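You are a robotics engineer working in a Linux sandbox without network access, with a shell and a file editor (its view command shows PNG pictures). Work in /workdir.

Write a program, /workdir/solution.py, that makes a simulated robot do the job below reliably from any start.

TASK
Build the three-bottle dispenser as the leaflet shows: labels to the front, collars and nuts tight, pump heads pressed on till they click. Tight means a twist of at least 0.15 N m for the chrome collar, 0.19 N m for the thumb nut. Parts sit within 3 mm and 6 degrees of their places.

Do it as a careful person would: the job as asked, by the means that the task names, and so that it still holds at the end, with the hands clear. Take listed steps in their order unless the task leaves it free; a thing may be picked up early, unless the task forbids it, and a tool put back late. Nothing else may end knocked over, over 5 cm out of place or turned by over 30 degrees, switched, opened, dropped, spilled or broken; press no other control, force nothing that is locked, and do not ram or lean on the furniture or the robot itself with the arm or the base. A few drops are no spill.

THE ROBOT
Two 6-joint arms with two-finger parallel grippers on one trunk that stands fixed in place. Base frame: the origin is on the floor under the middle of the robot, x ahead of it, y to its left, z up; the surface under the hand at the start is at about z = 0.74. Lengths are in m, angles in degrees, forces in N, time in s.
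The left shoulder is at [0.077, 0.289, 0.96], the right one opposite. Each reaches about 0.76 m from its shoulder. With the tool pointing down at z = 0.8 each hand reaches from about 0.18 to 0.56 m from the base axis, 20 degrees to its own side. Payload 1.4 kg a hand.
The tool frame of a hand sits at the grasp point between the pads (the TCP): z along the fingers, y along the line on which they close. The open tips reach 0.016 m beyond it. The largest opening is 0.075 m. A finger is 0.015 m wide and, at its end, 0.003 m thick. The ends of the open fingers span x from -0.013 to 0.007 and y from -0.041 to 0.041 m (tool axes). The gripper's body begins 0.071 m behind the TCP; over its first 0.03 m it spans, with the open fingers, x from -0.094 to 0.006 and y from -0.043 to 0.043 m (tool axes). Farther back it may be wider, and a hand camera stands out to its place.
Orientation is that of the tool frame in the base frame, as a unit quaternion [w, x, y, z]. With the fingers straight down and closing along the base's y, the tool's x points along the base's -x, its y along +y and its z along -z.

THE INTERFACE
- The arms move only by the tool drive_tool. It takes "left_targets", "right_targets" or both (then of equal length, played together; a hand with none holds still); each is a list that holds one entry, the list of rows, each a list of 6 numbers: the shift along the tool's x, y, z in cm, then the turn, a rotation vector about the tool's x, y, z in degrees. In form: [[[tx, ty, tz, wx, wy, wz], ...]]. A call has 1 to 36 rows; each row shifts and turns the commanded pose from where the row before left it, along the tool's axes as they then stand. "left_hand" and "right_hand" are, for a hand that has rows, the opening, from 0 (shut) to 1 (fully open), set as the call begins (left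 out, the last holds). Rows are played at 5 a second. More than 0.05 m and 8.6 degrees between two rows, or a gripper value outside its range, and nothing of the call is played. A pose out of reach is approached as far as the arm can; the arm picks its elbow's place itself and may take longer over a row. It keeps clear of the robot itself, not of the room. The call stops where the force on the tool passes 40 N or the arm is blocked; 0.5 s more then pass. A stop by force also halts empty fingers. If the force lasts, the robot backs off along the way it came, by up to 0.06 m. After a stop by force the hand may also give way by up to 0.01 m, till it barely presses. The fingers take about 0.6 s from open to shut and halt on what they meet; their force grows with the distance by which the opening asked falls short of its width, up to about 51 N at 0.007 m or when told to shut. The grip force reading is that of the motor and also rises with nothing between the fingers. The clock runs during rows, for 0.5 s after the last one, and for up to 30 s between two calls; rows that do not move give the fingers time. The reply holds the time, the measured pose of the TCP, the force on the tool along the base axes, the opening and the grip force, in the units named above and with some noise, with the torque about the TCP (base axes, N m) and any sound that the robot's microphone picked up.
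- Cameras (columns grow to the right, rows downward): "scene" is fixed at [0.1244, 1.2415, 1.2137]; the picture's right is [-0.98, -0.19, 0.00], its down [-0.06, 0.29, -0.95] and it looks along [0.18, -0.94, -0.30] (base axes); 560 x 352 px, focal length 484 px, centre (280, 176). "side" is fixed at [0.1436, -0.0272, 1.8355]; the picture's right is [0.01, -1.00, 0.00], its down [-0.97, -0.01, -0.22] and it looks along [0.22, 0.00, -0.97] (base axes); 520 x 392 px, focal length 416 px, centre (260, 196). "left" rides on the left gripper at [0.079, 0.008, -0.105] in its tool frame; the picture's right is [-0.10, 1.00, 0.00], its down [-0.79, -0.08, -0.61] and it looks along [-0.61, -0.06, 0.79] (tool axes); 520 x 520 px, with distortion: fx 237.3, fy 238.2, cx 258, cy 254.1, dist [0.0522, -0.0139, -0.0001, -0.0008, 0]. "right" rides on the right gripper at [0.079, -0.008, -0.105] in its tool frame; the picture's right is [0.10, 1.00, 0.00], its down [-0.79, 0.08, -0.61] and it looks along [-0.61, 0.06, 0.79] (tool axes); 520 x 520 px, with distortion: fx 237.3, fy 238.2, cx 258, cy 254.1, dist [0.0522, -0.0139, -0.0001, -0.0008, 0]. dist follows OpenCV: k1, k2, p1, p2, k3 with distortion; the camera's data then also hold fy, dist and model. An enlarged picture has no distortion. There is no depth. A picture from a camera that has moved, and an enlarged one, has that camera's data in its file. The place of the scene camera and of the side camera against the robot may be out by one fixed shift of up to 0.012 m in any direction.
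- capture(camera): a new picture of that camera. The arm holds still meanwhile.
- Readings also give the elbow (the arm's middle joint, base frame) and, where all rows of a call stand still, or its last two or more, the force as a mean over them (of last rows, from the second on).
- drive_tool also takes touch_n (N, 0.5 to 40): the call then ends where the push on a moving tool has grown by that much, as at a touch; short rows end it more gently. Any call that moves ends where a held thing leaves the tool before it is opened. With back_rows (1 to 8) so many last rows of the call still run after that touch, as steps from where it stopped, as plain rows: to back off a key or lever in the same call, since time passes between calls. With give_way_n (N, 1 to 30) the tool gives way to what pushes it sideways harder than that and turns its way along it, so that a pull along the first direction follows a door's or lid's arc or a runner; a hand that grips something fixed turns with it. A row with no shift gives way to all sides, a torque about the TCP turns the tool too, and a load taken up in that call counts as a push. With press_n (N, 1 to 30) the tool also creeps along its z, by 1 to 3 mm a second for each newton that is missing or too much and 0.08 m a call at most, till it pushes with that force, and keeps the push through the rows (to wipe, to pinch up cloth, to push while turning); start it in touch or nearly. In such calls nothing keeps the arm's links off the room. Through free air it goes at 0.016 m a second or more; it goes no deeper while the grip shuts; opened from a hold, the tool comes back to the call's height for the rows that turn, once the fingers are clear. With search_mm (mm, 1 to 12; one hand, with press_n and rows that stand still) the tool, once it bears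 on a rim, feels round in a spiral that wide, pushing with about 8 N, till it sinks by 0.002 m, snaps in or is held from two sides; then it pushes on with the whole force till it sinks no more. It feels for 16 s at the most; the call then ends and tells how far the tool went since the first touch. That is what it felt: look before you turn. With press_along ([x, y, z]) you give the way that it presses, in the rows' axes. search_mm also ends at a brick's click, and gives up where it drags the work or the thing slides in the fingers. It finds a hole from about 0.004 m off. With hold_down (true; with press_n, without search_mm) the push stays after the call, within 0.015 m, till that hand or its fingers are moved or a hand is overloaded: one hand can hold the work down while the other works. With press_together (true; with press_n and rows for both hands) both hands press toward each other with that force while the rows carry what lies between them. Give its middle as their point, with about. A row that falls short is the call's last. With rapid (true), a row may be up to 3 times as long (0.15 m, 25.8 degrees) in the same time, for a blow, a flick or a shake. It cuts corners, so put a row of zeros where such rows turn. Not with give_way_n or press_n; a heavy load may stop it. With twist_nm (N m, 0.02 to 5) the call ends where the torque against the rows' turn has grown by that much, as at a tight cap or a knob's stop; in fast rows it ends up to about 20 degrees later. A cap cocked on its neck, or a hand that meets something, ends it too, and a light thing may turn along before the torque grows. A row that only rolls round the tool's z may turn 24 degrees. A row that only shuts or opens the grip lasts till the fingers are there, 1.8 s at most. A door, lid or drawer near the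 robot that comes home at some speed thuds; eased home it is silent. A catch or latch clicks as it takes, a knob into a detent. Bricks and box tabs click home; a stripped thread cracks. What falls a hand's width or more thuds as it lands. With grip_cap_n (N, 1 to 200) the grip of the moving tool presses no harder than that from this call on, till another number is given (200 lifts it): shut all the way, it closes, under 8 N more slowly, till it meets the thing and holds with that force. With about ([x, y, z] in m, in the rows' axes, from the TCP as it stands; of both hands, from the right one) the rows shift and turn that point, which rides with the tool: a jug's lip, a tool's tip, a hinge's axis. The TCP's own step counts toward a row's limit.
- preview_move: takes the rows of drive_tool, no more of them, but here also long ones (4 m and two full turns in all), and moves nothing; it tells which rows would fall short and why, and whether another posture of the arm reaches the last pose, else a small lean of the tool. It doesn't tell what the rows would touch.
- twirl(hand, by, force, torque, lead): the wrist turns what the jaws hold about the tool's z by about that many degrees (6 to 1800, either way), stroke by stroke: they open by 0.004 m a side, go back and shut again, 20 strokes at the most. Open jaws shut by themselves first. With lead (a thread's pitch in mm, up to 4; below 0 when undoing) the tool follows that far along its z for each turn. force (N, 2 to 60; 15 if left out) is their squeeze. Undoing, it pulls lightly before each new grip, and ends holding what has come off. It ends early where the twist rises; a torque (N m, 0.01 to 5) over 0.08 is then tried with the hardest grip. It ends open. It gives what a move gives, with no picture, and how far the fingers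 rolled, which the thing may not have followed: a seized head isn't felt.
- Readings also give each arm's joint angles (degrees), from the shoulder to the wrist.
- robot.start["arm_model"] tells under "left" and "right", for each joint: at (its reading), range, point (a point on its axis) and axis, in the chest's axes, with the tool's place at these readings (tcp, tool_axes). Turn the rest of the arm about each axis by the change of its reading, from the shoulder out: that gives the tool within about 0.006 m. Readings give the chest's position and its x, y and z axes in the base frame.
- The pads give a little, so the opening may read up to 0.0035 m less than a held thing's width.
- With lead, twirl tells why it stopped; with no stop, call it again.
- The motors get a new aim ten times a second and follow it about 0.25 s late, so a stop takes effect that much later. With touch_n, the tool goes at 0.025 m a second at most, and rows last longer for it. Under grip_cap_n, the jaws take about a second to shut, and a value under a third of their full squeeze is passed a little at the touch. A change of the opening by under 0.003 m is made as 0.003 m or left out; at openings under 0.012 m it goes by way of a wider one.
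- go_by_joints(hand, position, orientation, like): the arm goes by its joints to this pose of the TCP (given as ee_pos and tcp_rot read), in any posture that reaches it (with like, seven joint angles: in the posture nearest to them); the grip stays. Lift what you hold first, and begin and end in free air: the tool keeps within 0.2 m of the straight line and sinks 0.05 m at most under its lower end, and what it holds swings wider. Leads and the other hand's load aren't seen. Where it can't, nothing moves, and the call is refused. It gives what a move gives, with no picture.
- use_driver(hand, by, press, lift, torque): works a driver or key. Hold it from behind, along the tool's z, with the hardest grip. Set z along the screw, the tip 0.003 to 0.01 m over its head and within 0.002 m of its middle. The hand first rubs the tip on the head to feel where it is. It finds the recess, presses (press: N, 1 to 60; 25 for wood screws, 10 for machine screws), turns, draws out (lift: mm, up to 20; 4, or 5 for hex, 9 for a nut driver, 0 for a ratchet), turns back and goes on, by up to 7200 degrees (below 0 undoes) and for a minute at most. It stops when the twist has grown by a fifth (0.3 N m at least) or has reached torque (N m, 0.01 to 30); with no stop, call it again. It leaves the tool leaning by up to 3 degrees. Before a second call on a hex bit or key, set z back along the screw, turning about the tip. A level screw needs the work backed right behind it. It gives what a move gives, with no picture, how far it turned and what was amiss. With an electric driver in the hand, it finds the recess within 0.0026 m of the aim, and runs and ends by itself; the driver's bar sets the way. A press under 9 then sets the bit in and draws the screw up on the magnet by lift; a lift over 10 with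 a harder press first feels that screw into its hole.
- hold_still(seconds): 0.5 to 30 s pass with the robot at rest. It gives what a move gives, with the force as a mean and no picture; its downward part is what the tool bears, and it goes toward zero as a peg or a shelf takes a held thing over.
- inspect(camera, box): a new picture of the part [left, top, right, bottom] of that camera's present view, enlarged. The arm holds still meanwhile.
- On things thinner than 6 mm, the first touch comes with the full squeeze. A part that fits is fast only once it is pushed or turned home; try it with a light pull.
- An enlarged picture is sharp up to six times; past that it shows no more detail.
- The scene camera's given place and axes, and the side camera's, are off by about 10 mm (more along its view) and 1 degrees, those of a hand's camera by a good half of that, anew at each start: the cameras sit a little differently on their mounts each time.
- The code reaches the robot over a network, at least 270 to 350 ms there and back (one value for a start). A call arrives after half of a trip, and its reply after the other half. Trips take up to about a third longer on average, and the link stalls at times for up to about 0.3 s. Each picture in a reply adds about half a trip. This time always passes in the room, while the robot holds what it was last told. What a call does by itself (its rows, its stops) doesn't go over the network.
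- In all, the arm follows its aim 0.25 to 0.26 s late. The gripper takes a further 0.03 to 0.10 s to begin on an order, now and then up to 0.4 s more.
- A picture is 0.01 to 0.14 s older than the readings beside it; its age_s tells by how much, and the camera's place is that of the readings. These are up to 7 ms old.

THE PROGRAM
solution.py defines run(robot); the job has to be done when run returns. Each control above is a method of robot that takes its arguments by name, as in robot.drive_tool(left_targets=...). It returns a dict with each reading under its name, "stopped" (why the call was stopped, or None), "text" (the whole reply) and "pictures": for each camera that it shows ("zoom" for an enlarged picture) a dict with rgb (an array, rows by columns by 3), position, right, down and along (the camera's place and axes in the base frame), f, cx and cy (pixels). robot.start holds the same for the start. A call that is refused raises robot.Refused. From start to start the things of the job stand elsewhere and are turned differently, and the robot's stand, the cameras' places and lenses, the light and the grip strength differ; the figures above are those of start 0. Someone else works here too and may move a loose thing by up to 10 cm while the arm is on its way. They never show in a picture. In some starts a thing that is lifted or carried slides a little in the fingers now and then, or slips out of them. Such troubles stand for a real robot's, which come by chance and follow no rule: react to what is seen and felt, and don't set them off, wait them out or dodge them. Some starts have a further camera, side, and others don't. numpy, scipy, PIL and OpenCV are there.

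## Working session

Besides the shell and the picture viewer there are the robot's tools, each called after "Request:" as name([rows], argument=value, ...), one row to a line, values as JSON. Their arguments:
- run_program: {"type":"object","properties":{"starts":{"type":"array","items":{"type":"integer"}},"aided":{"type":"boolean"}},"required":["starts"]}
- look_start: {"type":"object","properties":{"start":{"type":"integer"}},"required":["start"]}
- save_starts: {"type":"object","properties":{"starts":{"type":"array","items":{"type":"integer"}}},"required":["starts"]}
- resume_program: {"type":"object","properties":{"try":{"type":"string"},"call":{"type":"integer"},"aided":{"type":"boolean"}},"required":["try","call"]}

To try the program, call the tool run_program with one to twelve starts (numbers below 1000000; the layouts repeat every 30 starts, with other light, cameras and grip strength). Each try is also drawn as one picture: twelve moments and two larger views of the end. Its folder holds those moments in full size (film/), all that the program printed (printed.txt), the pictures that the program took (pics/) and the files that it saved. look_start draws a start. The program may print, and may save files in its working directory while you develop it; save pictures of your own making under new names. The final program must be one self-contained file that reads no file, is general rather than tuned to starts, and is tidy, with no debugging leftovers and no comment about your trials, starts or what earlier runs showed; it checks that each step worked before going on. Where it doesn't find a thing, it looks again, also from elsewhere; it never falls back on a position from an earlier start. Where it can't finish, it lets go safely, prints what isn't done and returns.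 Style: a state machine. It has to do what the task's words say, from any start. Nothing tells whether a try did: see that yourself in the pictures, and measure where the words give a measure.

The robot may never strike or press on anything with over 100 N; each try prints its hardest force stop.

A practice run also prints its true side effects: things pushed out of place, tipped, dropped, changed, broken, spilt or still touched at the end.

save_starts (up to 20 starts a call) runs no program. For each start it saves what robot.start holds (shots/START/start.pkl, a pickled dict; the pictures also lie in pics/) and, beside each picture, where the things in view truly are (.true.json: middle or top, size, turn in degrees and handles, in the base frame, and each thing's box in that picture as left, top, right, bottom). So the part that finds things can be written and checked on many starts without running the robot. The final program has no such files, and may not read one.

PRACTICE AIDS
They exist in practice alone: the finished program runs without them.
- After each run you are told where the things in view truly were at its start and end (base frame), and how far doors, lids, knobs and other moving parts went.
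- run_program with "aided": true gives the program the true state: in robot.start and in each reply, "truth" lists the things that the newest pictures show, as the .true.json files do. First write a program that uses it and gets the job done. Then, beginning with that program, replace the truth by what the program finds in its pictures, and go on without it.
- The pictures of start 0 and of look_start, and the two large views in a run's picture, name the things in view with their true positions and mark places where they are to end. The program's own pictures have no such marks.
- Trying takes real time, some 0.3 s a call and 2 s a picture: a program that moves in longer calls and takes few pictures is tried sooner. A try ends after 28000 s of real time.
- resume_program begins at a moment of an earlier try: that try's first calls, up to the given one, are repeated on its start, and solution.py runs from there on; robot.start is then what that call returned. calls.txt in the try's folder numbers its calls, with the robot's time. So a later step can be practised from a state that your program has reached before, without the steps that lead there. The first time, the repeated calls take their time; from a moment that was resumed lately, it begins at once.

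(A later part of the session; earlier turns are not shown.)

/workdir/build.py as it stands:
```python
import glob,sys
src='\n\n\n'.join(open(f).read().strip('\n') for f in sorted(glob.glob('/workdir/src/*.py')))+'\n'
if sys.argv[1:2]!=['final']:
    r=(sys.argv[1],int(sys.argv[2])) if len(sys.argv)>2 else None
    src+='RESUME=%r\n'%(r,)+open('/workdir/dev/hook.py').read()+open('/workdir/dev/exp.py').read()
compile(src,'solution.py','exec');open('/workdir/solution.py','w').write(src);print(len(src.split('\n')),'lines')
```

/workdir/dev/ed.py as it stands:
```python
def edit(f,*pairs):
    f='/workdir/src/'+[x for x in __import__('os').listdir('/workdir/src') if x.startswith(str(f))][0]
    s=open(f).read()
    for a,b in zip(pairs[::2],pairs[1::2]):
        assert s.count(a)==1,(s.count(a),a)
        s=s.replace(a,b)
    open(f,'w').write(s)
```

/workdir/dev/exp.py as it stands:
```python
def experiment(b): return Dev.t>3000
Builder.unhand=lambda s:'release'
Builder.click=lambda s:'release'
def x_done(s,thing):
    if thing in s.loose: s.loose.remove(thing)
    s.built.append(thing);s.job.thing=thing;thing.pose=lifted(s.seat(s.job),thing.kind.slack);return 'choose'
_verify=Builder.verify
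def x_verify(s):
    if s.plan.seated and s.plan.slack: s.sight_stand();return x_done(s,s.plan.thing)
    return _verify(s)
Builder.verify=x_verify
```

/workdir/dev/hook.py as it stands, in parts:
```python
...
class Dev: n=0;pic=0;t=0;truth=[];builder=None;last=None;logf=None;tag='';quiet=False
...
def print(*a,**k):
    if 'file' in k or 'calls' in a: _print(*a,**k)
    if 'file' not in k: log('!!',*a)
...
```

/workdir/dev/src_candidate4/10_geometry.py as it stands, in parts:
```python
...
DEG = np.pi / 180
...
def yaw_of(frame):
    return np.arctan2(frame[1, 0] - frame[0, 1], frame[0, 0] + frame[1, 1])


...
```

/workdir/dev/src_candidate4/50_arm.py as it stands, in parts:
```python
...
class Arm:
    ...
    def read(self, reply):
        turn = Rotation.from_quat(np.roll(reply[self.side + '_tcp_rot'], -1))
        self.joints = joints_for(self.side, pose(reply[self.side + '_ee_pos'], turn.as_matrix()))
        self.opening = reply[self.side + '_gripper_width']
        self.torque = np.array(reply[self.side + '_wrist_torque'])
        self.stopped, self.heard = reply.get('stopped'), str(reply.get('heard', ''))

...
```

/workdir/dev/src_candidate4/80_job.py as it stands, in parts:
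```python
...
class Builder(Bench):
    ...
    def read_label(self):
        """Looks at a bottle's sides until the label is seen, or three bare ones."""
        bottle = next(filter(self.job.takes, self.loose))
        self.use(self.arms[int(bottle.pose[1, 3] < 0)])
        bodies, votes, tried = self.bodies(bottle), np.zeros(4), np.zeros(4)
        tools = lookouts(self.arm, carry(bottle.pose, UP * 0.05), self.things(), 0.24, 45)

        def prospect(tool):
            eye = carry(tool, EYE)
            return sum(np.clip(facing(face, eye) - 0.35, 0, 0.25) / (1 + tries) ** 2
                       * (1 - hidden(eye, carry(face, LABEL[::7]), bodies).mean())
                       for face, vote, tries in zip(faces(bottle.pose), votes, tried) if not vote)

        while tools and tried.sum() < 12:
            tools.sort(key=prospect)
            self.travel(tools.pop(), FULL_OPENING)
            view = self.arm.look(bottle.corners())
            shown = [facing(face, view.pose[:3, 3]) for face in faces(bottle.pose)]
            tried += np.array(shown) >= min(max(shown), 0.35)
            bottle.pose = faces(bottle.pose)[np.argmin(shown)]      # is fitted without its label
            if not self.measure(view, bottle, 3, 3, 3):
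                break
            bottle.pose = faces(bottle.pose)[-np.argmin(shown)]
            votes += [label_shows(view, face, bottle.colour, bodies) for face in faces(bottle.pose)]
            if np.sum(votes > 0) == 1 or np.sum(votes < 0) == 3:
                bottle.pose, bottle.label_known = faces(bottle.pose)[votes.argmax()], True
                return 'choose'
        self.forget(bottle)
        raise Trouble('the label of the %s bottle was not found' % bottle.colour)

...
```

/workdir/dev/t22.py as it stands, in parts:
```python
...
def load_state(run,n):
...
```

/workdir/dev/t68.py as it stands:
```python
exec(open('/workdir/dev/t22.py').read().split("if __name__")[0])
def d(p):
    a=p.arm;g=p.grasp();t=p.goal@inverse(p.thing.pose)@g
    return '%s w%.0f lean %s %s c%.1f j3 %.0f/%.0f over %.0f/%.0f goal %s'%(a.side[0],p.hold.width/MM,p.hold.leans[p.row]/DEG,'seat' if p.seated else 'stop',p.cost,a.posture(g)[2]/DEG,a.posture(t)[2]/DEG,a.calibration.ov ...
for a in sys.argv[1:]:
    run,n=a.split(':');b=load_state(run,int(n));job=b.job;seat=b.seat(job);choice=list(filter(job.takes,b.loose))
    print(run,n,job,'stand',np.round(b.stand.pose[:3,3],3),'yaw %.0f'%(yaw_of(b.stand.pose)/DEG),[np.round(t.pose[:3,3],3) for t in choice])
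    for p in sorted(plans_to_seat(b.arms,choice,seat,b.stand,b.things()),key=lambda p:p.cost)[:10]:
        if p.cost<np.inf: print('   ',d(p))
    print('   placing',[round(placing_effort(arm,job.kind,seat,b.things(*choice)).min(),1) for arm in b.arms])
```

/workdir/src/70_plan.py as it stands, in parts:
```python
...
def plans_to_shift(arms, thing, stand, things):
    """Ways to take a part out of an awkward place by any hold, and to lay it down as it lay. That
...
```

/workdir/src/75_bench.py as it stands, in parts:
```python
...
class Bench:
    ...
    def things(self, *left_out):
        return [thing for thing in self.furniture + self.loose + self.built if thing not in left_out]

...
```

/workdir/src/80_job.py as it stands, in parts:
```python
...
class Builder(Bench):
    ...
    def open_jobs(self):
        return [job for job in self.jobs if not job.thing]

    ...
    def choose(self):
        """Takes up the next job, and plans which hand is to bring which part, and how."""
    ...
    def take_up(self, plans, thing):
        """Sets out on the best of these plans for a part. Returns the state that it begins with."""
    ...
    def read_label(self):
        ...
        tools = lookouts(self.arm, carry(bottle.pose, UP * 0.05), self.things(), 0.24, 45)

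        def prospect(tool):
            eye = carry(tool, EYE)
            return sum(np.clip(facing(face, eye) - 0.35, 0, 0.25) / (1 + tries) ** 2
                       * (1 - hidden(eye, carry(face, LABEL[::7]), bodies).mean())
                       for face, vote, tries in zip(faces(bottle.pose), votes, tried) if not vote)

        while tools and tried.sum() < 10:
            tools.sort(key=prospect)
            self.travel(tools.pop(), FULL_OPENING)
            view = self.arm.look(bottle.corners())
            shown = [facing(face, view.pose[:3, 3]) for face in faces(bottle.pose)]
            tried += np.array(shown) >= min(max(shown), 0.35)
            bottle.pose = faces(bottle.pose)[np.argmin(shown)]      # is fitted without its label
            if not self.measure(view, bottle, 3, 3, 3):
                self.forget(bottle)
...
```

```bash
cd /workdir && python3 - <<'EOF'
exec(open('/workdir/dev/ed.py').read())
edit(80,'tried.sum() < 10','tried.sum() < 12')
EOF
cat > dev/exp_onejob.py <<'EOF'
def experiment(b):
    if not hasattr(Dev,'job'):
        Dev.job=b.open_jobs()[0];Dev.job.tries=Dev.job.shifts=0;b.state='choose';Dev.t0=Dev.t;Dev.k=b.troubles
    return bool(Dev.job.thing) or Dev.t>Dev.t0+300 or b.troubles>Dev.k+1 or b.state=='search'
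EOF
cp dev/exp_onejob.py dev/exp.py; cat dev/lib.py | head -20; cat > dev/t70.py <<'EOF'
exec(open('/workdir/dev/t68.py').read().split("for a in sys")[0])
for a in sys.argv[1:]:
    run,n=a.split(':');b=load_state(run,int(n));b.job.shifts=b.job.tries=0;t0=time.time();print(a,b.choose(),b.plan and d(b.plan),'%.0fs'%(time.time()-t0))
b=load_state('042_start20',101);bt=next(filter(b.job.takes,b.loose));t0=time.time();print(b.take_up(plans_to_shift(b.arms,bt,b.stand,b.things()),bt),d(b.plan),'%.0fs'%(time.time()-t0))
b=load_state('042_start55',362);bt=next(filter(b.job.takes,b.loose));t0=time.time();print(b.take_up(plans_to_shift(b.arms,bt,b.stand,b.things()),bt),d(b.plan),yaw_of(b.plan.goal)/DEG,'%.0fs'%(time.time()-t0))
EOF
python3 dev/t70.py 042_start25:157 042_start20:260 042_start21:150 042_start55:162 042_start55:362 042_start20:460; python3 build.py 042_start25 157
```

```text
import glob,pickle,sys,json
for _f in sorted(glob.glob('/workdir/src/*.py')): exec(compile(open(_f).read(),_f,'exec'))
np.set_printoptions(precision=2,suppress=True,linewidth=170)
def overlay(v,fits=(),sc=1,pts=None):
    im=cv2.resize(v.rgb,None,fx=sc,fy=sc,interpolation=cv2.INTER_CUBIC)
    def dot(u,c):
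        if abs(u).max()<5000: cv2.circle(im,tuple(np.round(((u+.5)*sc-.5)*16).astype(int)),16,c,-1,cv2.LINE_AA,4)
    for f in fits:
        if f.quality>0:
            for u,m in zip(v.project(carry(f.pose,f.local)),f.matched): dot(u,(0,255,255) if m else (255,0,0))
    if pts is not None:
        for u in v.project(pts): dot(u,(255,0,255))
    return im
def save(f,ims,cols):
    h=max(i.shape[0] for i in ims);w=max(i.shape[1] for i in ims);M=np.zeros((h*((len(ims)+cols-1)//cols),w*cols,3),np.uint8)
    for k,i in enumerate(ims): M[k//cols*h:k//cols*h+i.shape[0],k%cols*w:k%cols*w+i.shape[1]]=i
    cv2.imwrite(f,M[...,::-1])
def load_view(run,n):
    d=pickle.load(open('/workdir/runs/%s/v/%04d.pkl'%(run,n),'rb'));P=d['pose']
    v=View(dict(right=P[:3,0],down=P[:3,1],along=P[:3,2],position=P[:3,3],f=d['focal'][0],fy=d['focal'][1],cx=d['centre'][0]+.5,cy=d['centre'][1]+.5,dist=d['dist'],rgb=cv2.imread('/workdir/runs/%s/v/%04d.png'%(run,n))[...,::-1]))
042_start25:157 approach r w14 lean [56.  0.] seat c4.5 j3 80/70 over 0/0 goal [0.51 0.18 0.78] 2s
042_start20:260 approach r w14 lean [48.  0.] seat c3.6 j3 91/67 over 0/0 goal [0.49 0.12 0.78] 2s
042_start21:150 approach r w14 lean [56.  0.] seat c4.4 j3 97/67 over 0/0 goal [0.47 0.19 0.78] 2s
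042_start55:162 approach r w14 lean [56.  0.] seat c4.4 j3 80/70 over 0/0 goal [0.52 0.18 0.78] 2s
042_start55:362 approach l w26 lean [30.  0.] stop c23.0 j3 57/67 over 0/0 goal [0.6  0.42 0.75] 4s
042_start20:460 preview l w50 lean [10.  7.] seat c18.6 j3 72/88 over 13/4 goal [0.48 0.06 0.83] 2s
approach l w24 lean [30.  0.] stop c21.5 j3 101/129 over 0/0 goal [0.41 0.37 0.74] 6s
approach l w26 lean [30.  0.] stop c43.0 j3 57/131 over 0/0 goal [0.41 0.34 0.74] 2.6856247516336498 1s
2417 lines
```

Request:
resume_program(try="042_start25", call=157, aided=true)

```text
start 25: the program ran to its end; ended at 420 s after 21 calls; force stops 0; side effects: none; picture: runs/043_start25/film.png
truly, at the start (base frame, m): square shampoo bottle middle [0.53, 0.456, 0.789], turned -62.0 degrees; white pump middle [0.65, -0.152, 0.795], turned -90.0 degrees; square body wash bottle middle [0.412, 0.508, 0.789], turned 59.0 degrees; white pump middle [0.65, -0.2, 0.795], turned -90.0 degrees; square hand soap bottle middle [0.386, 0.283, 0.789], turned -53.0 degrees; white pump middle [0.65, -0.248, 0.795], turned -90.0 degrees; locking plate middle [0.63, 0.4, 0.754], turned -90.0 degrees; chrome collar middle [0.545, -0.08, 0.747], turned -82.0 degrees; pump head middle [0.441, -0.073, 0.75], turned 49.0 degrees; chrome collar middle [0.551, -0.209, 0.747], turned -79.0 degrees; pump head middle [0.486, -0.175, 0.75], turned -129.0 degrees; chrome collar middle [0.552, -0.297, 0.747], turned -57.0 degrees; pump head middle [0.403, -0.27, 0.75], turned -74.0 degrees; thumb nut middle [0.401, -0.132, 0.747], turned -118.0 degrees; thumb nut middle [0.371, -0.193, 0.747], turned -95.0 degrees
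truly, at the end (base frame, m): square shampoo bottle middle [0.52, 0.163, 0.795], turned -90.0 degrees; white pump middle [0.65, -0.152, 0.795], turned -90.0 degrees; square body wash bottle middle [0.519, 0.1, 0.795], turned -90.0 degrees; white pump middle [0.65, -0.2, 0.795], turned -90.0 degrees; square hand soap bottle middle [0.521, 0.037, 0.795], turned -90.0 degrees; white pump middle [0.521, 0.163, 0.825], turned -89.0 degrees; locking plate middle [0.63, 0.4, 0.754], turned -90.0 degrees; chrome collar middle [0.545, -0.08, 0.747], turned -82.0 degrees; pump head middle [0.441, -0.073, 0.75], turned 49.0 degrees; chrome collar middle [0.551, -0.209, 0.747], turned -79.0 degrees; pump head middle [0.486, -0.175, 0.75], turned -129.0 degrees; chrome collar middle [0.552, -0.297, 0.747], turned -57.0 degrees; pump head middle [0.403, -0.27, 0.75], turned -74.0 degrees; thumb nut middle [0.401, -0.132, 0.747], turned -118.0 degrees; thumb nut middle [0.371, -0.193, 0.747], turned -95.0 degrees; dispenser stand middle [0.52, 0.1, 0.795], turned -90.0 degrees
calls 178 time 417.8 real 54
```

```bash
cd /workdir; cut -c1-170 runs/043_start25/dev.log; python3 build.py 042_start55 362
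```

```text
== approach @157 364s real0 pump 62 right pitch/roll [36.  0.] az0 STOPOVER cost21.6
== approach @157 364s real2 pump 62 right pitch/roll [56.  0.] az45 seat cost4.5
 #158 373s l n28 [ 180.7  355.4 -154.4] open=1 F [ 0.  -0.2  0. ] T [0.02, 0.0, -0.02] w74.7 f0   
 #159 379s r n26 [-238.3  161.6  290.6] open=0.373 F [ 0.2 -0.2  0.7] T [0.04, 0.04, 0.02] w28.1 f0   
  v160 pump q0.92 n130 sh0.60 d [ 0.9  0.5 -1.1  0.   0.   0. ] at [ 127.9 -350.8    4.5] tilt0.0 yaw0.0 vs truth [-7.7 15.9 -1.5] yaw 0 (tilt 0)
== grip @160 379s real12 pump 62
 #161 383s r n11 [18.4  4.7 15.2]  F [ 0.1 -0.3  0.8] T [-0.01, 0.02, 0.02] w28.1 f0   
  v162 pump q0.91 n138 sh0.61 d [ 0.3  1.5 -0.1  0.   0.   0. ] at [ 128.1 -349.3    4.4] tilt0.0 yaw0.0 vs truth [-7.5 17.4 -1.6] yaw 0 (tilt 0)
 #163 387s r n11 [0.6 1.6 2.2]  F [ 0.  -0.2  0.7] T [0.0, 0.05, 0.07] w28.1 f0   
 #164 389s r n5 [0. 0. 0.] grip=200 open=0 F [ 0.1 -0.2  1.1] T [-0.01, 0.03, 0.02] w12.5 f52   
== lift @164 389s real19 pump 62
 #165 392s r n12 [-66.6  -3.6 -43.7]  F [ 0.5  0.  -1.2] T [-0.01, -0.03, 0.0] w12.5 f52   
  v166 pump q0.93 n195 sh0.86 d [-1.1 -0.8 -0.4 -0.4 -0.5  0.3] at [ 130.9 -351.1   77.8] tilt0.7 yaw0.3 vs truth [-5.6 15.7  0.8] yaw 0 (tilt 0)
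== bring @166 392s real23 pump 62
 #167 400s r n32 [-160.8  378.7  144.2]  F [1.3 1.2 0.5] T [0.0, 0.03, 0.01] w12.5 f52   
== align @167 400s real31 pump 62
  v168 STAND q0.84 n47 sh0.13 d [ 0.2 -0.6 -0.4 -0.   0.  -0.1] at [ 0.2 -0.6 -0.4] tilt0.1 yaw0.7 
  v169 pump q0.94 n197 sh0.86 d [ 0.   0.1  0.  -0.   0.1 -0. ] at [  1.7  59.6 107.4] tilt0.6 yaw1.3 vs truth [-11.7  16.5   0.4] yaw 0 (tilt 1)
  v169 bottle q0.70 n61 sh0.38 d [ 0.  -0.5  0.   0.   0.   0. ] at [ 0.  61.5  6. ] tilt0.0 yaw0.8 vs truth [-12.3  16.4   0. ] yaw 1 (tilt 0)
 #170 404s r n4 [ 1.2  2.6 -0. ]  F [ 2.9  2.4 -0.2] T [-0.05, 0.03, 0.04] w12.5 f52   
  v171 STAND q0.80 n47 sh0.13 d [ 0.9  0.1  0.9  0.1 -0.1 -0. ] at [0.9 0.1 0.9] tilt0.1 yaw0.8 
  v172 pump q0.91 n189 sh0.83 d [ 0.1  0.1  0.   0.4 -0.4 -0. ] at [  0.1  62.  101.5] tilt0.1 yaw0.7 vs truth [-11.3  17.9   0.5] yaw 0 (tilt 1)
  v172 bottle q0.77 n67 sh0.38 d [-0.2 -0.7 -0.   0.   0.  -0.1] at [-0.2 61.4  6. ] tilt0.0 yaw0.7 vs truth [-12.5  16.3  -0. ] yaw 1 (tilt 0)
== insert @172 404s real38 pump 62
 #173 413s r n33 [0. 0. 0.] press=4 F [-0.4 -0.5  1.8] T [-0.1, 0.12, 0.05] w12.5 f51   
  v174 pump q0.85 n58 sh0.30 d [ 0.5  0.6  0.1 -0.8  1.  -0. ] at [ 3.4 65.9 33.9] tilt0.3 yaw0.5 vs truth [-11.   17.8  -2.1] yaw 0 (tilt 1)
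== release @174 413s real48 pump 62
 #175 416s r n2 [0. 0. 0.] grip=200 open=0.32 F [-0.3 -0.2  0.7] T [-0.03, 0.01, -0.01] w24.5 f0   
 #176 418s r n7 [-35.1  -1.3 -22.1]  F [ 0.1  0.1 -1.2] T [0.0, -0.02, -0.03] w24.5 f0   
== verify @176 418s real52 pump 62
  v177 STAND q0.76 n56 sh0.17 d [ 0.6 -0.1 -0.4  0.1  0.  -0.2] at [ 0.5 -0.1 -0.4] tilt0.1 yaw0.6 
  v178 pump q0.89 n127 sh0.60 d [ 0.6  1.4  0.8 -0.2  0.   0. ] at [ 0.5 62.8 36.8] tilt0.2 yaw0.8 vs truth [-11.9  16.7   0.8] yaw 0 (tilt 0)
== choose @178 418s real54 pump 62
!! calls 178 time 417.8 real 54
2417 lines
```

Request:
resume_program(try="042_start55", call=362, aided=true)

```text
start 55: the program ran to its end; ended at 1012 s after 42 calls; force stops 0; side effects: none; picture: runs/044_start55/film.png
truly, at the start (base frame, m): square shampoo bottle middle [0.53, 0.456, 0.789], turned -62.0 degrees; white pump middle [0.65, -0.152, 0.795], turned -90.0 degrees; square body wash bottle middle [0.412, 0.508, 0.789], turned 59.0 degrees; white pump middle [0.65, -0.2, 0.795], turned -90.0 degrees; square hand soap bottle middle [0.385, 0.283, 0.789], turned -53.0 degrees; white pump middle [0.65, -0.248, 0.795], turned -90.0 degrees; locking plate middle [0.63, 0.4, 0.754], turned -90.0 degrees; chrome collar middle [0.545, -0.079, 0.747], turned -82.0 degrees; pump head middle [0.441, -0.073, 0.75], turned 49.0 degrees; chrome collar middle [0.552, -0.209, 0.747], turned -79.0 degrees; pump head middle [0.486, -0.175, 0.75], turned -129.0 degrees; chrome collar middle [0.552, -0.297, 0.747], turned -57.0 degrees; pump head middle [0.403, -0.27, 0.75], turned -74.0 degrees; thumb nut middle [0.401, -0.132, 0.747], turned -118.0 degrees; thumb nut middle [0.371, -0.193, 0.747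], turned -95.0 degrees
truly, at the end (base frame, m): square shampoo bottle middle [0.52, 0.163, 0.795], turned -90.0 degrees; white pump middle [0.521, 0.039, 0.825], turned -73.0 degrees; square body wash bottle middle [0.521, 0.101, 0.795], turned -90.0 degrees; white pump middle [0.519, 0.163, 0.825], turned -11.0 degrees; square hand soap bottle middle [0.521, 0.038, 0.795], turned -90.0 degrees; white pump middle [0.521, 0.101, 0.825], turned -71.0 degrees; locking plate middle [0.519, 0.101, 0.834], turned -90.0 degrees; chrome collar middle [0.52, 0.163, 0.848], turned 24.0 degrees; pump head middle [0.441, -0.073, 0.75], turned 49.0 degrees; chrome collar middle [0.521, 0.038, 0.848], turned -18.0 degrees; pump head middle [0.486, -0.175, 0.75], turned -129.0 degrees; chrome collar middle [0.521, 0.101, 0.848], turned -32.0 degrees; pump head middle [0.403, -0.27, 0.75], turned -74.0 degrees; thumb nut middle [0.401, -0.132, 0.747], turned -118.0 degrees; thumb nut middle [0.371, -0.193, 0.747], turned -95.0 degrees; dispenser stand middle [0.52, 0.1, 0.795], turned -90.0 degrees
calls 404 time 1010.8 real 129
```

```bash
cd /workdir; cut -c1-170 runs/044_start55/dev.log; python3 build.py 042_start20 101
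```

```text
== approach @362 910s real0 plate 0 left pitch/roll [30.  0.] az0 STOPOVER cost22.7
== approach @362 910s real4 plate 0 left pitch/roll [30.  0.] az0 STOPOVER cost23.0
 #363 922s r n32 [ 254.1 -414.7 -218.5] open=1 F [ 0.7 -0.5  0.2] T [0.01, 0.0, 0.02] w74.9 f0   
 #364 928s l n24 [-219.3 -150.6  252.6] open=0.533 F [-0.3 -0.1  1. ] T [-0.01, 0.04, 0.01] w39.5 f0   
  v365 plate q0.86 n211 sh0.92 d [ 0.2  1.2 -0.6  0.   0.   0.2] at [109.4 302.2  11.1] tilt0.0 yaw1.4 vs truth [-10.1  23.6  -0.9] yaw 1 (tilt 0)
== grip @365 928s real16 plate 0
 #366 932s l n11 [11.9  4.3 26.7]  F [-1.1 -0.4  0.4] T [0.03, 0.0, 0.03] w39.5 f0   
  v367 plate q0.91 n193 sh0.79 d [ 0.6  0.1  0.  -0.  -0.6 -0.2] at [110.  302.3  11.1] tilt0.6 yaw1.3 vs truth [-9.5 23.6 -0.9] yaw 1 (tilt 0)
 #368 935s l n11 [-0.4  0.9 -1.6]  F [-0.1 -0.4  0.5] T [0.03, 0.03, 0.03] w39.5 f0   
 #369 937s l n5 [0. 0. 0.] grip=200 open=0 F [0.  0.4 4.6] T [-0.05, 0.06, 0.05] w27.0 f52   
== lift @369 937s real23 plate 0
 #370 939s l n5 [ -9.5  -1.2 -16.9]  F [ 0.1  0.2 -2.5] T [-0.04, -0.01, 0.07] w27.0 f52   
  v371 plate q0.84 n176 sh0.79 d [-0.2 -0.2 -0.1  0.2  0.2 -0.1] at [109.4 299.3  21.3] tilt0.1 yaw0.8 vs truth [-9.  20.6  1.3] yaw 2 (tilt 1)
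== bring @371 939s real27 plate 0
 #372 942s l n9 [ 14.9  -0.4 -15.3]  F [-0.2  0.1 -0.4] T [-0.02, 0.05, 0.03] w27.0 f52   
== align @372 942s real31 plate 0
  v373 plate q0.88 n184 sh0.78 d [-0.2 -0.1  0.2  0.   0.1  0.1] at [ 87.3 299.2  36.7] tilt0.3 yaw1.9 vs truth [-11.2  22.    0.7] yaw 2 (tilt 1)
== insert @373 942s real32 plate 0
 #374 948s l n18 [0. 0. 0.] press=4 F [-1.  -0.2  3.1] T [0.08, 0.04, 0.06] w27.0 f52   
  v375 plate q0.84 n179 sh0.79 d [ 2.1 -0.1 -0.4 -0.1  0.4 -0.6] at [ 91.1 299.5  11.4] tilt0.4 yaw1.2 vs truth [-8.3 22.4 -0.6] yaw 1 (tilt 0)
== release @375 948s real41 plate 0
 #376 950s l n2 [0. 0. 0.] grip=200 open=0.48 F [-1.4 -0.2  0.5] T [0.0, -0.03, 0.0] w35.9 f0   
 #377 952s l n7 [-22.6  -0.2 -36.2]  F [ 0.9  0.3 -1. ] T [0.01, 0.01, 0.02] w35.9 f0   
== verify @377 952s real44 plate 0
  v378 plate q0.86 n217 sh0.94 d [ 0.6 -0.8  0.9  0.  -0.5 -0.1] at [ 89.8 300.7  12.6] tilt0.5 yaw1.3 vs truth [-9.7 23.5  0.6] yaw 1 (tilt 0)
== choose @378 952s real45 plate 0
== preview @378 952s real50 plate 0
 #379 963s l n25 [-118.6 -183.9 -107.1] open=0.853 F [ 1.6 -0.9  0.3] T [0.05, 0.0, 0.03] w63.8 f0   
  v380 STAND q0.87 n161 sh0.59 d [ 0.2  0.4  0.6  0.1 -0.1 -0. ] at [0.2 0.4 0.6] tilt0.1 yaw1.4 
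== approach @380 963s real57 plate 0 left pitch/roll [10. 11.] az-90 seat cost20.8
 #381 970s l n23 [304.9  88.4  85.5] open=0.853 F [ 3.2  0.4 -0.8] T [0.01, 0.05, 0.02] w63.8 f0   
  v382 plate q0.86 n190 sh0.83 d [-4.8  0.6  3.5  0.   0.   0.3] at [ 85.  301.4  16. ] tilt0.5 yaw1.6 vs truth [-14.5  24.1   4. ] yaw 2 (tilt 0)
== grip @382 970s real61 plate 0
 #383 974s l n12 [ 6.2 -8.1 15.6]  F [-1.9 -0.4  0.6] T [0.01, 0.03, 0.0] w63.8 f0   
  v384 plate q0.84 n192 sh0.85 d [ 2.4 -1.3 -3.1 -0.2  0.5 -0.2] at [ 87.3 300.   13. ] tilt0.2 yaw1.4 vs truth [-12.1  22.8   1. ] yaw 1 (tilt 0)
 #385 977s l n11 [ 0.  -2.5  8.7]  F [ 0.2 -0.5  0.6] T [0.01, 0.02, -0.01] w63.8 f0   
 #386 979s l n5 [0. 0. 0.] grip=200 open=0 F [ 1.3 -0.1  3.1] T [-0.03, 0.08, 0.02] w49.0 f52   
== lift @386 979s real69 plate 0
 #387 981s l n5 [ -3.2   4.  -17.2]  F [ 0.4 -0.3 -1.4] T [0.0, -0.02, 0.04] w49.0 f52   
  v388 plate q0.84 n168 sh0.75 d [-1.2  1.7 -0.2 -0.1  0.7  0.2] at [ 88.9 302.4  27.7] tilt1.2 yaw1.5 vs truth [-12.6  24.2   3.7] yaw 2 (tilt 0)
== bring @388 981s real73 plate 0
 #389 989s l n32 [-303.2  -82.2  -70. ]  F [-0.9  0.6 -0.7] T [-0.01, 0.01, 0.04] w49.0 f52   
== align @389 989s real85 plate 0
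  v390 plate q0.84 n166 sh0.74 d [-0.1  0.1 -0.  -0.2 -0.4  0. ] at [ -4.1   0.5 138.5] tilt0.3 yaw1.4 vs truth [-1.9 19.1 -0.5] yaw 1 (tilt 1)
 #391 992s l n4 [-0.5  3.9  1.6]  F [-3.1  1.3 -1.6] T [0.0, -0.02, 0.01] w49.0 f51   
  v392 plate q0.84 n164 sh0.73 d [-0.   0.1 -0.  -0.1 -0.4  0. ] at [  0.4  -1.  136.8] tilt0.8 yaw1.4 vs truth [-1.4 19.7 -0.2] yaw 1 (tilt 1)
 #393 994s l n4 [ 1.  -0.4  0.6]  F [-3.3  1.3 -1.4] T [0.0, 0.01, 0.03] w49.0 f51   
  v394 plate q0.83 n162 sh0.73 d [-0.  0. -0. -0.  0.  0.] at [  1.3  -0.1 136.1] tilt0.6 yaw1.4 vs truth [-1.5 20.6 -0.9] yaw 1 (tilt 1)
 #395 996s l n4 [ 0.2 -1.3  0.6]  F [-2.9  1.4 -1.8] T [0.03, 0.01, 0.02] w49.0 f52   
  v396 plate q0.86 n169 sh0.74 d [ 0.  -0.   0.1  0.   0.4  0. ] at [  0.3   0.2 135.6] tilt0.7 yaw1.3 vs truth [-1.6 19.9 -0.4] yaw 1 (tilt 1)
== insert @396 996s real98 plate 0
 #397 1003s l n25 [0. 0. 0.] press=4 F [-0.8 -0.1  1. ] T [0.0, 0.03, 0.03] w49.0 f52   
  v398 plate q0.93 n137 sh0.55 d [ 0.  -0.8 -0.3 -0.9 -0.4  0.1] at [ -1.1   1.2 100.6] tilt0.7 yaw1.5 vs truth [-1.9 18.8 -1.4] yaw 1 (tilt 0)
 #399 1007s l n13 [0. 0. 0.] press=4 F [-0.6  0.   2.6] T [0.0, 0.05, -0.06] w49.0 f51   
  v400 plate q0.90 n130 sh0.54 d [-0.4  0.9  1.   0.8  0.1  0.4] at [-1.3  2.  91.1] tilt0.7 yaw1.8 vs truth [-2.2 19.7 -0.9] yaw 2 (tilt 0)
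== release @400 1007s real123 plate 0
 #401 1009s l n2 [0. 0. 0.] grip=200 open=0.8 F [-0.8  0.3  0.1] T [-0.02, 0.0, -0.01] w60.0 f0   
 #402 1011s l n6 [ -5.2   5.9 -39.2]  F [ 0.  -0.2 -0.9] T [-0.03, 0.03, -0.01] w60.0 f0   
== verify @402 1011s real127 plate 0
  v403 STAND q0.88 n78 sh0.29 d [ 0.2 -0.5  0.4 -0.1 -0.  -0.1] at [ 0.2 -0.5  0.4] tilt0.1 yaw1.4 
  v404 plate q0.84 n149 sh0.66 d [-0.8  1.6  0.1 -0.   0.2  0. ] at [-0.7  1.7 92.1] tilt0.2 yaw1.5 vs truth [-1.6 19.3  0.1] yaw 1 (tilt 0)
== choose @404 1011s real129 plate 0
!! calls 404 time 1010.8 real 129
2417 lines
```

Request:
resume_program(try="042_start20", call=101, aided=true)

```text
start 20: the program ran to its end; ended at 400 s after 68 calls; force stops 0; side effects: none; picture: runs/045_start20/film.png
truly, at the start (base frame, m): square shampoo bottle middle [0.333, 0.392, 0.789], turned -3.0 degrees; white pump middle [0.6, -0.152, 0.795], turned -90.0 degrees; square body wash bottle middle [0.51, 0.494, 0.789], turned 69.0 degrees; white pump middle [0.6, -0.2, 0.795], turned -90.0 degrees; square hand soap bottle middle [0.483, 0.331, 0.789], turned -119.0 degrees; white pump middle [0.6, -0.248, 0.795], turned -90.0 degrees; locking plate middle [0.58, 0.4, 0.754], turned -90.0 degrees; chrome collar middle [0.425, -0.165, 0.747], turned 55.0 degrees; pump head middle [0.498, -0.083, 0.75], turned -85.0 degrees; chrome collar middle [0.515, -0.216, 0.747], turned -97.0 degrees; pump head middle [0.381, -0.101, 0.75], turned 62.0 degrees; chrome collar middle [0.395, -0.237, 0.747], turned -72.0 degrees; pump head middle [0.446, -0.302, 0.75], turned -71.0 degrees; thumb nut middle [0.315, -0.181, 0.747], turned -53.0 degrees; thumb nut middle [0.319, -0.233, 0.747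], turned -126.0 degrees; dispenser stand middle [0.47, 0.1, 0.795], turned -90.0 degrees
truly, at the end (base frame, m): square shampoo bottle middle [0.47, 0.162, 0.795], turned -90.0 degrees; white pump middle [0.6, -0.152, 0.795], turned -90.0 degrees; square body wash bottle middle [0.47, 0.1, 0.795], turned -90.0 degrees; white pump middle [0.6, -0.2, 0.795], turned -90.0 degrees; square hand soap bottle middle [0.483, 0.331, 0.789], turned -119.0 degrees; white pump middle [0.6, -0.248, 0.795], turned -90.0 degrees; locking plate middle [0.58, 0.4, 0.754], turned -90.0 degrees; chrome collar middle [0.425, -0.165, 0.747], turned 55.0 degrees; pump head middle [0.498, -0.083, 0.75], turned -85.0 degrees; chrome collar middle [0.515, -0.216, 0.747], turned -97.0 degrees; pump head middle [0.381, -0.101, 0.75], turned 62.0 degrees; chrome collar middle [0.395, -0.237, 0.747], turned -72.0 degrees; pump head middle [0.446, -0.302, 0.75], turned -71.0 degrees; thumb nut middle [0.315, -0.181, 0.747], turned -53.0 degrees; thumb nut middle [0.319, -0.233, 0.747], turned -126.0 degrees; dispenser stand middle [0.47, 0.1, 0.795], turned -90.0 degrees
calls 169 time 399.2 real 131
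```

```bash
cd /workdir; grep -E "^==|^!!" runs/045_start20/dev.log | cut -c1-140; python3 build.py final && cp solution.py dev/final_candidate5.py && awk 'length>104' solution.py | wc -l; python3 -m pyflakes solution.py 2>&1 | head; diff dev/final_candidate4.py dev/final_candidate5.py; ls runs | sed 's/.*start//' | sort -n | uniq | tr '\n' ' '
```

```text
== read_label @101 246s real0 bottle 0
== read_label @101 246s real0 bottle 0
== approach @113 272s real25 bottle 0 left pitch/roll [30.  0.] az-135 STOPOVER cost21.6
== grip @115 282s real30 bottle 0
== lift @119 291s real36 bottle 0
== bring @121 293s real38 bottle 0
== align @122 298s real43 bottle 0
== insert @125 300s real47 bottle 0
== release @127 305s real52 bottle 0
== verify @129 309s real54 bottle 0
== choose @130 309s real55 bottle 0
== read_label @130 309s real55 bottle 0
== choose @134 328s real69 bottle 0
== approach @134 328s real71 bottle 0 left pitch/roll [0. 0.] az120 STOPOVER cost2.1
== grip @136 337s real76 bottle 0
== lift @139 343s real80 bottle 0
== bring @141 345s real83 bottle 0
== align @142 351s real88 bottle 0
== insert @143 351s real88 bottle 0
== release @145 356s real93 bottle 0
== verify @147 360s real95 bottle 0
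== choose @148 360s real96 bottle 0
== preview @148 360s real98 bottle 0
== approach @150 366s real101 bottle 0 left pitch/roll [30.  0.] az0 seat cost1.0
== grip @152 373s real105 bottle 0
== lift @155 379s real109 bottle 0
== bring @157 381s real111 bottle 0
== align @158 387s real116 bottle 0
== insert @163 390s real121 bottle 0
== release @165 395s real127 bottle 0
== verify @167 399s real129 bottle 0
== choose @169 399s real131 bottle 0
!! calls 169 time 399.2 real 131
2290 lines
0
python3.13: No module named pyflakes
954a955,958
>     def lowest(self):
>         """How high over the table a part's lowest point is."""
>         return self.points()[:, 2].min() - TABLE
> 
1293a1298,1302
> def on_its_tube(thing):
>     """Whether this is an upright pump, which stands only in the rack or in a bottle."""
>     return thing.kind is PUMP and not fallen(thing.pose)
> 
> 
1294a1304
>     others = [other for other in things if other is not thing]
1296c1306
<                   [other for other in things if other is not thing], blind=50)
---
>                   others, 63 if on_its_tube(thing) else 47, blind=50)
1452c1462,1463
<     """Ways to take a part out of a cramped place by any hold, and to lay it down as it lay."""
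---
>     """Ways to take a part out of an awkward place by any hold, and to lay it down as it lay. That
>     costs double for the plate, which is hard to pick up from the bare table."""
1453a1465,1466
>     if on_its_tube(thing):
>         return []
1459c1472
<             picking = picking_effort(arm, thing, hold, things) + SHIFT
---
>             picking = picking_effort(arm, thing, hold, things) + SHIFT * (2 if kind is PLATE else 1)
1462c1475,1476
<                 table = picking + effort(arm, kind, hold, goal, 0.02, others)
---
>                 table = (picking + effort(arm, kind, hold, goal, 0.02, others)
>                          + crowding(carry(lifted(goal, 2 * MM), kind.points), others, 4 * MM))
1622,1623c1636
<         points = thing.points()
<         lowest = points[:, 2].min() - TABLE
---
>         points, lowest = thing.points(), thing.lowest()
1668,1669c1681,1682
<         """The guess with the most support in these pictures. The best few are fitted to all of
<         them in turn, also end for end."""
---
>         """The guess with the most support in these pictures that is not sunk into the table. The
>         best few are fitted to all of them in turn, also end for end."""
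1679c1692
<         return max(guesses, key=support)
---
>         return max(guesses, key=lambda guess: (guess.lowest() > -10 * MM, support(guess)))
1699c1712
<         levels = [level for level in LEVELS if level < stray.points()[:, 2].min() - TABLE + 0.02]
---
>         levels = [level for level in LEVELS if level < stray.lowest() + 0.02]
1759a1773,1778
>     def set_down(self):
>         """Lowers what the hand may hold until it rests, wherever that is."""
>         if self.holding():
>             self.follow_load()
>             self.arm.press(3, 2 + max(self.load.lowest(), 0) / 0.012)
> 
1959,1960d1977
<         job.tries += 1
<         detours = []
1962,1965c1979,1987
<             detours += plans_to_shift(self.arms, thing, self.stand, self.things())
<             detours += plans_to_drag(self.arms, thing, self.things())
<         plans = [plan for plan in plans + detours if plan.cost < HOPELESS]
<         if not plans:
---
>             plans += plans_to_shift(self.arms, thing, self.stand, self.things())
>             plans += plans_to_drag(self.arms, thing, self.things())
>         return self.take_up(plans, thing)
> 
>     def take_up(self, plans, thing):
>         """Sets out on the best of these plans for a part. Returns the state that it begins with."""
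>         job, plan = self.job, min(plans, key=lambda plan: plan.cost, default=None)
>         job.tries += 1
>         if plan is None or plan.cost >= HOPELESS:
1968,1969c1990,1991
<         plan = self.plan = min(plans, key=lambda plan: plan.cost)
<         job.shifts += plan in detours
---
>         self.plan = plan
>         job.shifts += plan.hold not in job.kind.holds
1973c1995,1996
<         """Looks at a bottle's sides until the label is seen, or three bare ones."""
---
>         """Looks at a bottle's sides until the label is seen, or three bare ones. A bottle that
>         shows too few of them where it stands is fetched nearer."""
1993c2016,2017
<                 break
---
>                 self.forget(bottle)
>                 raise Trouble('the %s bottle is not where it was' % bottle.colour)
1999,2000c2023,2024
<         self.forget(bottle)
<         raise Trouble('the label of the %s bottle was not found' % bottle.colour)
---
>         bottle.pose = faces(bottle.pose)[votes.argmax()]
>         return self.take_up(plans_to_shift(self.arms, bottle, self.stand, self.things()), bottle)
2010c2034,2035
<         plan.sighted = self.sight_stand()
---
>         covered = plan.thing.kind is PLATE and distance(plan.thing.pose, plan.goal) < 0.02
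>         plan.sighted = self.sight_stand() or covered
2086a2112
>         doubt = 1.8 if plan.slack else 4 if plan.seated and load.kind is PLATE else 8
2093c2119
<             if load.pose[2, 3] < rest + (8 if stalled and not plan.slack else 1.8) * MM:
---
>             if load.pose[2, 3] < rest + (doubt if stalled else 1.8) * MM:
2212a2239
>         self.set_down()
2247,2248c2274
<             self.follow_load()
<             self.arm.press(3, 2 + (self.load.pose[2, 3] - TABLE) / 0.012)
---
>             self.set_down()
0 1 2 3 4 5 6 7 8 9 10 11 12 13 14 15 16 17 18 19 20 21 22 23 24 25 26 27 28 29 31 35 38 41 42 46 55 60 61 62 63 64 65 66 67 68 69 70 71 72 74 75 76 91 93 97 98 101 107 
```

Request:
run_program(starts=[110,111,115,124])

```text
start 110: the program ran to its end; ended at 2282 s after 1034 calls; force stops 0; side effects: none; picture: runs/046_start110/film.png
truly, at the start (base frame, m): square shampoo bottle middle [0.333, 0.392, 0.789], turned -3.0 degrees; white pump middle [0.6, -0.152, 0.795], turned -90.0 degrees; square body wash bottle middle [0.51, 0.494, 0.789], turned 69.0 degrees; white pump middle [0.6, -0.2, 0.795], turned -90.0 degrees; square hand soap bottle middle [0.484, 0.331, 0.789], turned -119.0 degrees; white pump middle [0.6, -0.248, 0.795], turned -90.0 degrees; locking plate middle [0.58, 0.4, 0.754], turned -90.0 degrees; chrome collar middle [0.425, -0.165, 0.747], turned 55.0 degrees; pump head middle [0.498, -0.083, 0.75], turned -85.0 degrees; chrome collar middle [0.515, -0.216, 0.747], turned -97.0 degrees; pump head middle [0.381, -0.102, 0.75], turned 62.0 degrees; chrome collar middle [0.395, -0.237, 0.747], turned -72.0 degrees; pump head middle [0.446, -0.302, 0.75], turned -71.0 degrees; thumb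 nut middle [0.314, -0.181, 0.747], turned -53.0 degrees; thumb nut middle [0.319, -0.233, 0.747], turned -126.0 degrees; dispenser stand middle [0.47, 0.1, 0.795], turned -90.0 degrees
truly, at the end (base frame, m): square shampoo bottle middle [0.469, 0.164, 0.795], turned -90.0 degrees; white pump middle [0.47, 0.163, 0.825], turned -31.0 degrees; square body wash bottle middle [0.471, 0.102, 0.795], turned -90.0 degrees; white pump middle [0.471, 0.041, 0.825], turned -63.0 degrees; square hand soap bottle middle [0.47, 0.04, 0.795], turned -90.0 degrees; white pump middle [0.471, 0.103, 0.825], turned -53.0 degrees; locking plate middle [0.47, 0.101, 0.834], turned -90.0 degrees; chrome collar middle [0.469, 0.164, 0.842], turned 111.0 degrees; pump head middle [0.462, 0.103, 0.874], turned -91.0 degrees; chrome collar middle [0.471, 0.102, 0.842], turned -78.0 degrees; pump head middle [0.461, 0.041, 0.874], turned -90.0 degrees; chrome collar middle [0.47, 0.04, 0.842], turned -6.0 degrees; pump head middle [0.46, 0.163, 0.874], turned -89.0 degrees; thumb nut middle [0.47, 0.218, 0.843], turned -40.0 degrees; thumb nut middle [0.471, -0.014, 0.843], turned -36.0 degrees
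The dispenser is built.

start 111: the program ran to its end; ended at 2285 s after 995 calls; force stops 0; side effects: none; picture: runs/046_start111/film.png
truly, at the start (base frame, m): square shampoo bottle middle [0.475, 0.461, 0.789], turned -102.0 degrees; white pump middle [0.6, -0.102, 0.795], turned -90.0 degrees; square body wash bottle middle [0.357, 0.583, 0.789], turned 92.0 degrees; white pump middle [0.6, -0.15, 0.795], turned -90.0 degrees; square hand soap bottle middle [0.374, 0.334, 0.789], turned -63.0 degrees; white pump middle [0.6, -0.198, 0.795], turned -90.0 degrees; locking plate middle [0.58, 0.45, 0.754], turned -90.0 degrees; chrome collar middle [0.372, 0.001, 0.747], turned 11.0 degrees; pump head middle [0.409, -0.061, 0.75], turned -37.0 degrees; chrome collar middle [0.512, -0.098, 0.747], turned -62.0 degrees; pump head middle [0.407, -0.127, 0.75], turned -76.0 degrees; chrome collar middle [0.554, -0.229, 0.747], turned -73.0 degrees; pump head middle [0.41, -0.209, 0.75], turned -74.0 degrees; thumb nut middle [0.319, -0.121, 0.747], turned -98.0 degrees; thumb nut middle [0.321, -0.216, 0.747], turned -65.0 degrees; dispenser stand middle [0.47, 0.15, 0.795], turned -90.0 degrees
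truly, at the end (base frame, m): square shampoo bottle middle [0.47, 0.213, 0.795], turned -90.0 degrees; white pump middle [0.471, 0.089, 0.825], turned -134.0 degrees; square body wash bottle middle [0.47, 0.151, 0.795], turned -91.0 degrees; white pump middle [0.471, 0.151, 0.825], turned -144.0 degrees; square hand soap bottle middle [0.47, 0.089, 0.795], turned -91.0 degrees; white pump middle [0.47, 0.213, 0.825], turned -84.0 degrees; locking plate middle [0.47, 0.151, 0.834], turned -91.0 degrees; chrome collar middle [0.47, 0.213, 0.842], turned 40.0 degrees; pump head middle [0.461, 0.15, 0.874], turned -90.0 degrees; chrome collar middle [0.47, 0.151, 0.842], turned -171.0 degrees; pump head middle [0.461, 0.213, 0.875], turned -90.0 degrees; chrome collar middle [0.47, 0.089, 0.842], turned -144.0 degrees; pump head middle [0.462, 0.089, 0.874], turned -91.0 degrees; thumb nut middle [0.471, 0.267, 0.843], turned -5.0 degrees; thumb nut middle [0.47, 0.035, 0.843], turned -108.0 degrees; dispenser stand middle [0.47, 0.151, 0.795], turned -90.0 degrees
The dispenser is built.

start 115: the program ran to its end; ended at 2565 s after 1152 calls; force stops 0; side effects: none; picture: runs/046_start115/film.png
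truly, at the start (base frame, m): square shampoo bottle middle [0.53, 0.456, 0.789], turned -62.0 degrees; white pump middle [0.65, -0.152, 0.795], turned -90.0 degrees; square body wash bottle middle [0.412, 0.508, 0.789], turned 59.0 degrees; white pump middle [0.65, -0.2, 0.795], turned -90.0 degrees; square hand soap bottle middle [0.386, 0.283, 0.789], turned -53.0 degrees; white pump middle [0.65, -0.248, 0.795], turned -90.0 degrees; locking plate middle [0.63, 0.4, 0.754], turned -90.0 degrees; chrome collar middle [0.545, -0.08, 0.747], turned -82.0 degrees; pump head middle [0.441, -0.073, 0.75], turned 49.0 degrees; chrome collar middle [0.551, -0.209, 0.747], turned -79.0 degrees; pump head middle [0.486, -0.175, 0.75], turned -129.0 degrees; chrome collar middle [0.552, -0.297, 0.747], turned -57.0 degrees; pump head middle [0.403, -0.27, 0.75], turned -74.0 degrees; thumb nut middle [0.401, -0.132, 0.747], turned -118.0 degrees; thumb nut middle [0.371, -0.193, 0.747], turned -95.0 degrees; dispenser stand middle [0.52, 0.1, 0.795], turned -90.0 degrees
truly, at the end (base frame, m): square shampoo bottle middle [0.522, 0.162, 0.795], turned -91.0 degrees; white pump middle [0.522, 0.162, 0.825], turned -42.0 degrees; square body wash bottle middle [0.521, 0.101, 0.795], turned -89.0 degrees; white pump middle [0.522, 0.038, 0.825], turned -93.0 degrees; square hand soap bottle middle [0.521, 0.038, 0.795], turned -89.0 degrees; white pump middle [0.522, 0.102, 0.825], turned -82.0 degrees; locking plate middle [0.521, 0.1, 0.834], turned -91.0 degrees; chrome collar middle [0.521, 0.101, 0.842], turned -152.0 degrees; pump head middle [0.512, 0.038, 0.874], turned -90.0 degrees; chrome collar middle [0.521, 0.038, 0.842], turned -39.0 degrees; pump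 head middle [0.512, 0.102, 0.874], turned -91.0 degrees; chrome collar middle [0.522, 0.162, 0.842], turned -12.0 degrees; pump head middle [0.512, 0.162, 0.874], turned -90.0 degrees; thumb nut middle [0.522, 0.217, 0.843], turned -112.0 degrees; thumb nut middle [0.521, -0.015, 0.843], turned -48.0 degrees
approach: the nut is not where it was
grip: the fingers missed the head
The dispenser is built.

start 124: the program ran to its end; ended at 2165 s after 852 calls; force stops 0; side effects: none; picture: runs/046_start124/film.png
truly, at the start (base frame, m): square shampoo bottle middle [0.353, 0.445, 0.789], turned -76.0 degrees; white pump middle [0.55, -0.152, 0.795], turned -90.0 degrees; square body wash bottle middle [0.34, 0.528, 0.789], turned -41.0 degrees; white pump middle [0.55, -0.2, 0.795], turned -90.0 degrees; square hand soap bottle middle [0.337, 0.219, 0.789], turned -11.0 degrees; white pump middle [0.55, -0.248, 0.795], turned -90.0 degrees; locking plate middle [0.53, 0.4, 0.754], turned -90.0 degrees; chrome collar middle [0.512, -0.071, 0.747], turned 15.0 degrees; pump head middle [0.336, -0.054, 0.75], turned -133.0 degrees; chrome collar middle [0.446, -0.082, 0.747], turned -94.0 degrees; pump head middle [0.381, -0.143, 0.75], turned -95.0 degrees; chrome collar middle [0.448, -0.195, 0.747], turned -15.0 degrees; pump head middle [0.36, -0.25, 0.75], turned -96.0 degrees; thumb nut middle [0.258, -0.116, 0.747], turned -73.0 degrees; thumb nut middle [0.284, -0.244, 0.747], turned -81.0 degrees; dispenser stand middle [0.42, 0.1, 0.795], turned -90.0 degrees
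truly, at the end (base frame, m): square shampoo bottle middle [0.421, 0.162, 0.795], turned -90.0 degrees; white pump middle [0.42, 0.101, 0.825], turned -124.0 degrees; square body wash bottle middle [0.42, 0.102, 0.795], turned -90.0 degrees; white pump middle [0.421, 0.04, 0.825], turned -93.0 degrees; square hand soap bottle middle [0.42, 0.04, 0.795], turned -90.0 degrees; white pump middle [0.421, 0.162, 0.825], turned -110.0 degrees; locking plate middle [0.42, 0.1, 0.834], turned -90.0 degrees; chrome collar middle [0.42, 0.04, 0.842], turned 26.0 degrees; pump head middle [0.412, 0.162, 0.874], turned -90.0 degrees; chrome collar middle [0.421, 0.162, 0.842], turned -115.0 degrees; pump head middle [0.411, 0.101, 0.874], turned -90.0 degrees; chrome collar middle [0.42, 0.102, 0.842], turned 16.0 degrees; pump head middle [0.412, 0.04, 0.874], turned -90.0 degrees; thumb nut middle [0.42, 0.217, 0.843], turned 30.0 degrees; thumb nut middle [0.421, -0.015, 0.843], turned -93.0 degrees; dispenser stand middle [0.42, 0.101, 0.795], turned -90.0 degrees
The dispenser is built.
```

```bash
cd /workdir; ls runs/046_start115/film | tail -4; cmp solution.py dev/final_candidate5.py && echo same
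```

```text
08_1235s.png
09_1699s.png
10_2096s.png
11_2565s.png
same
```

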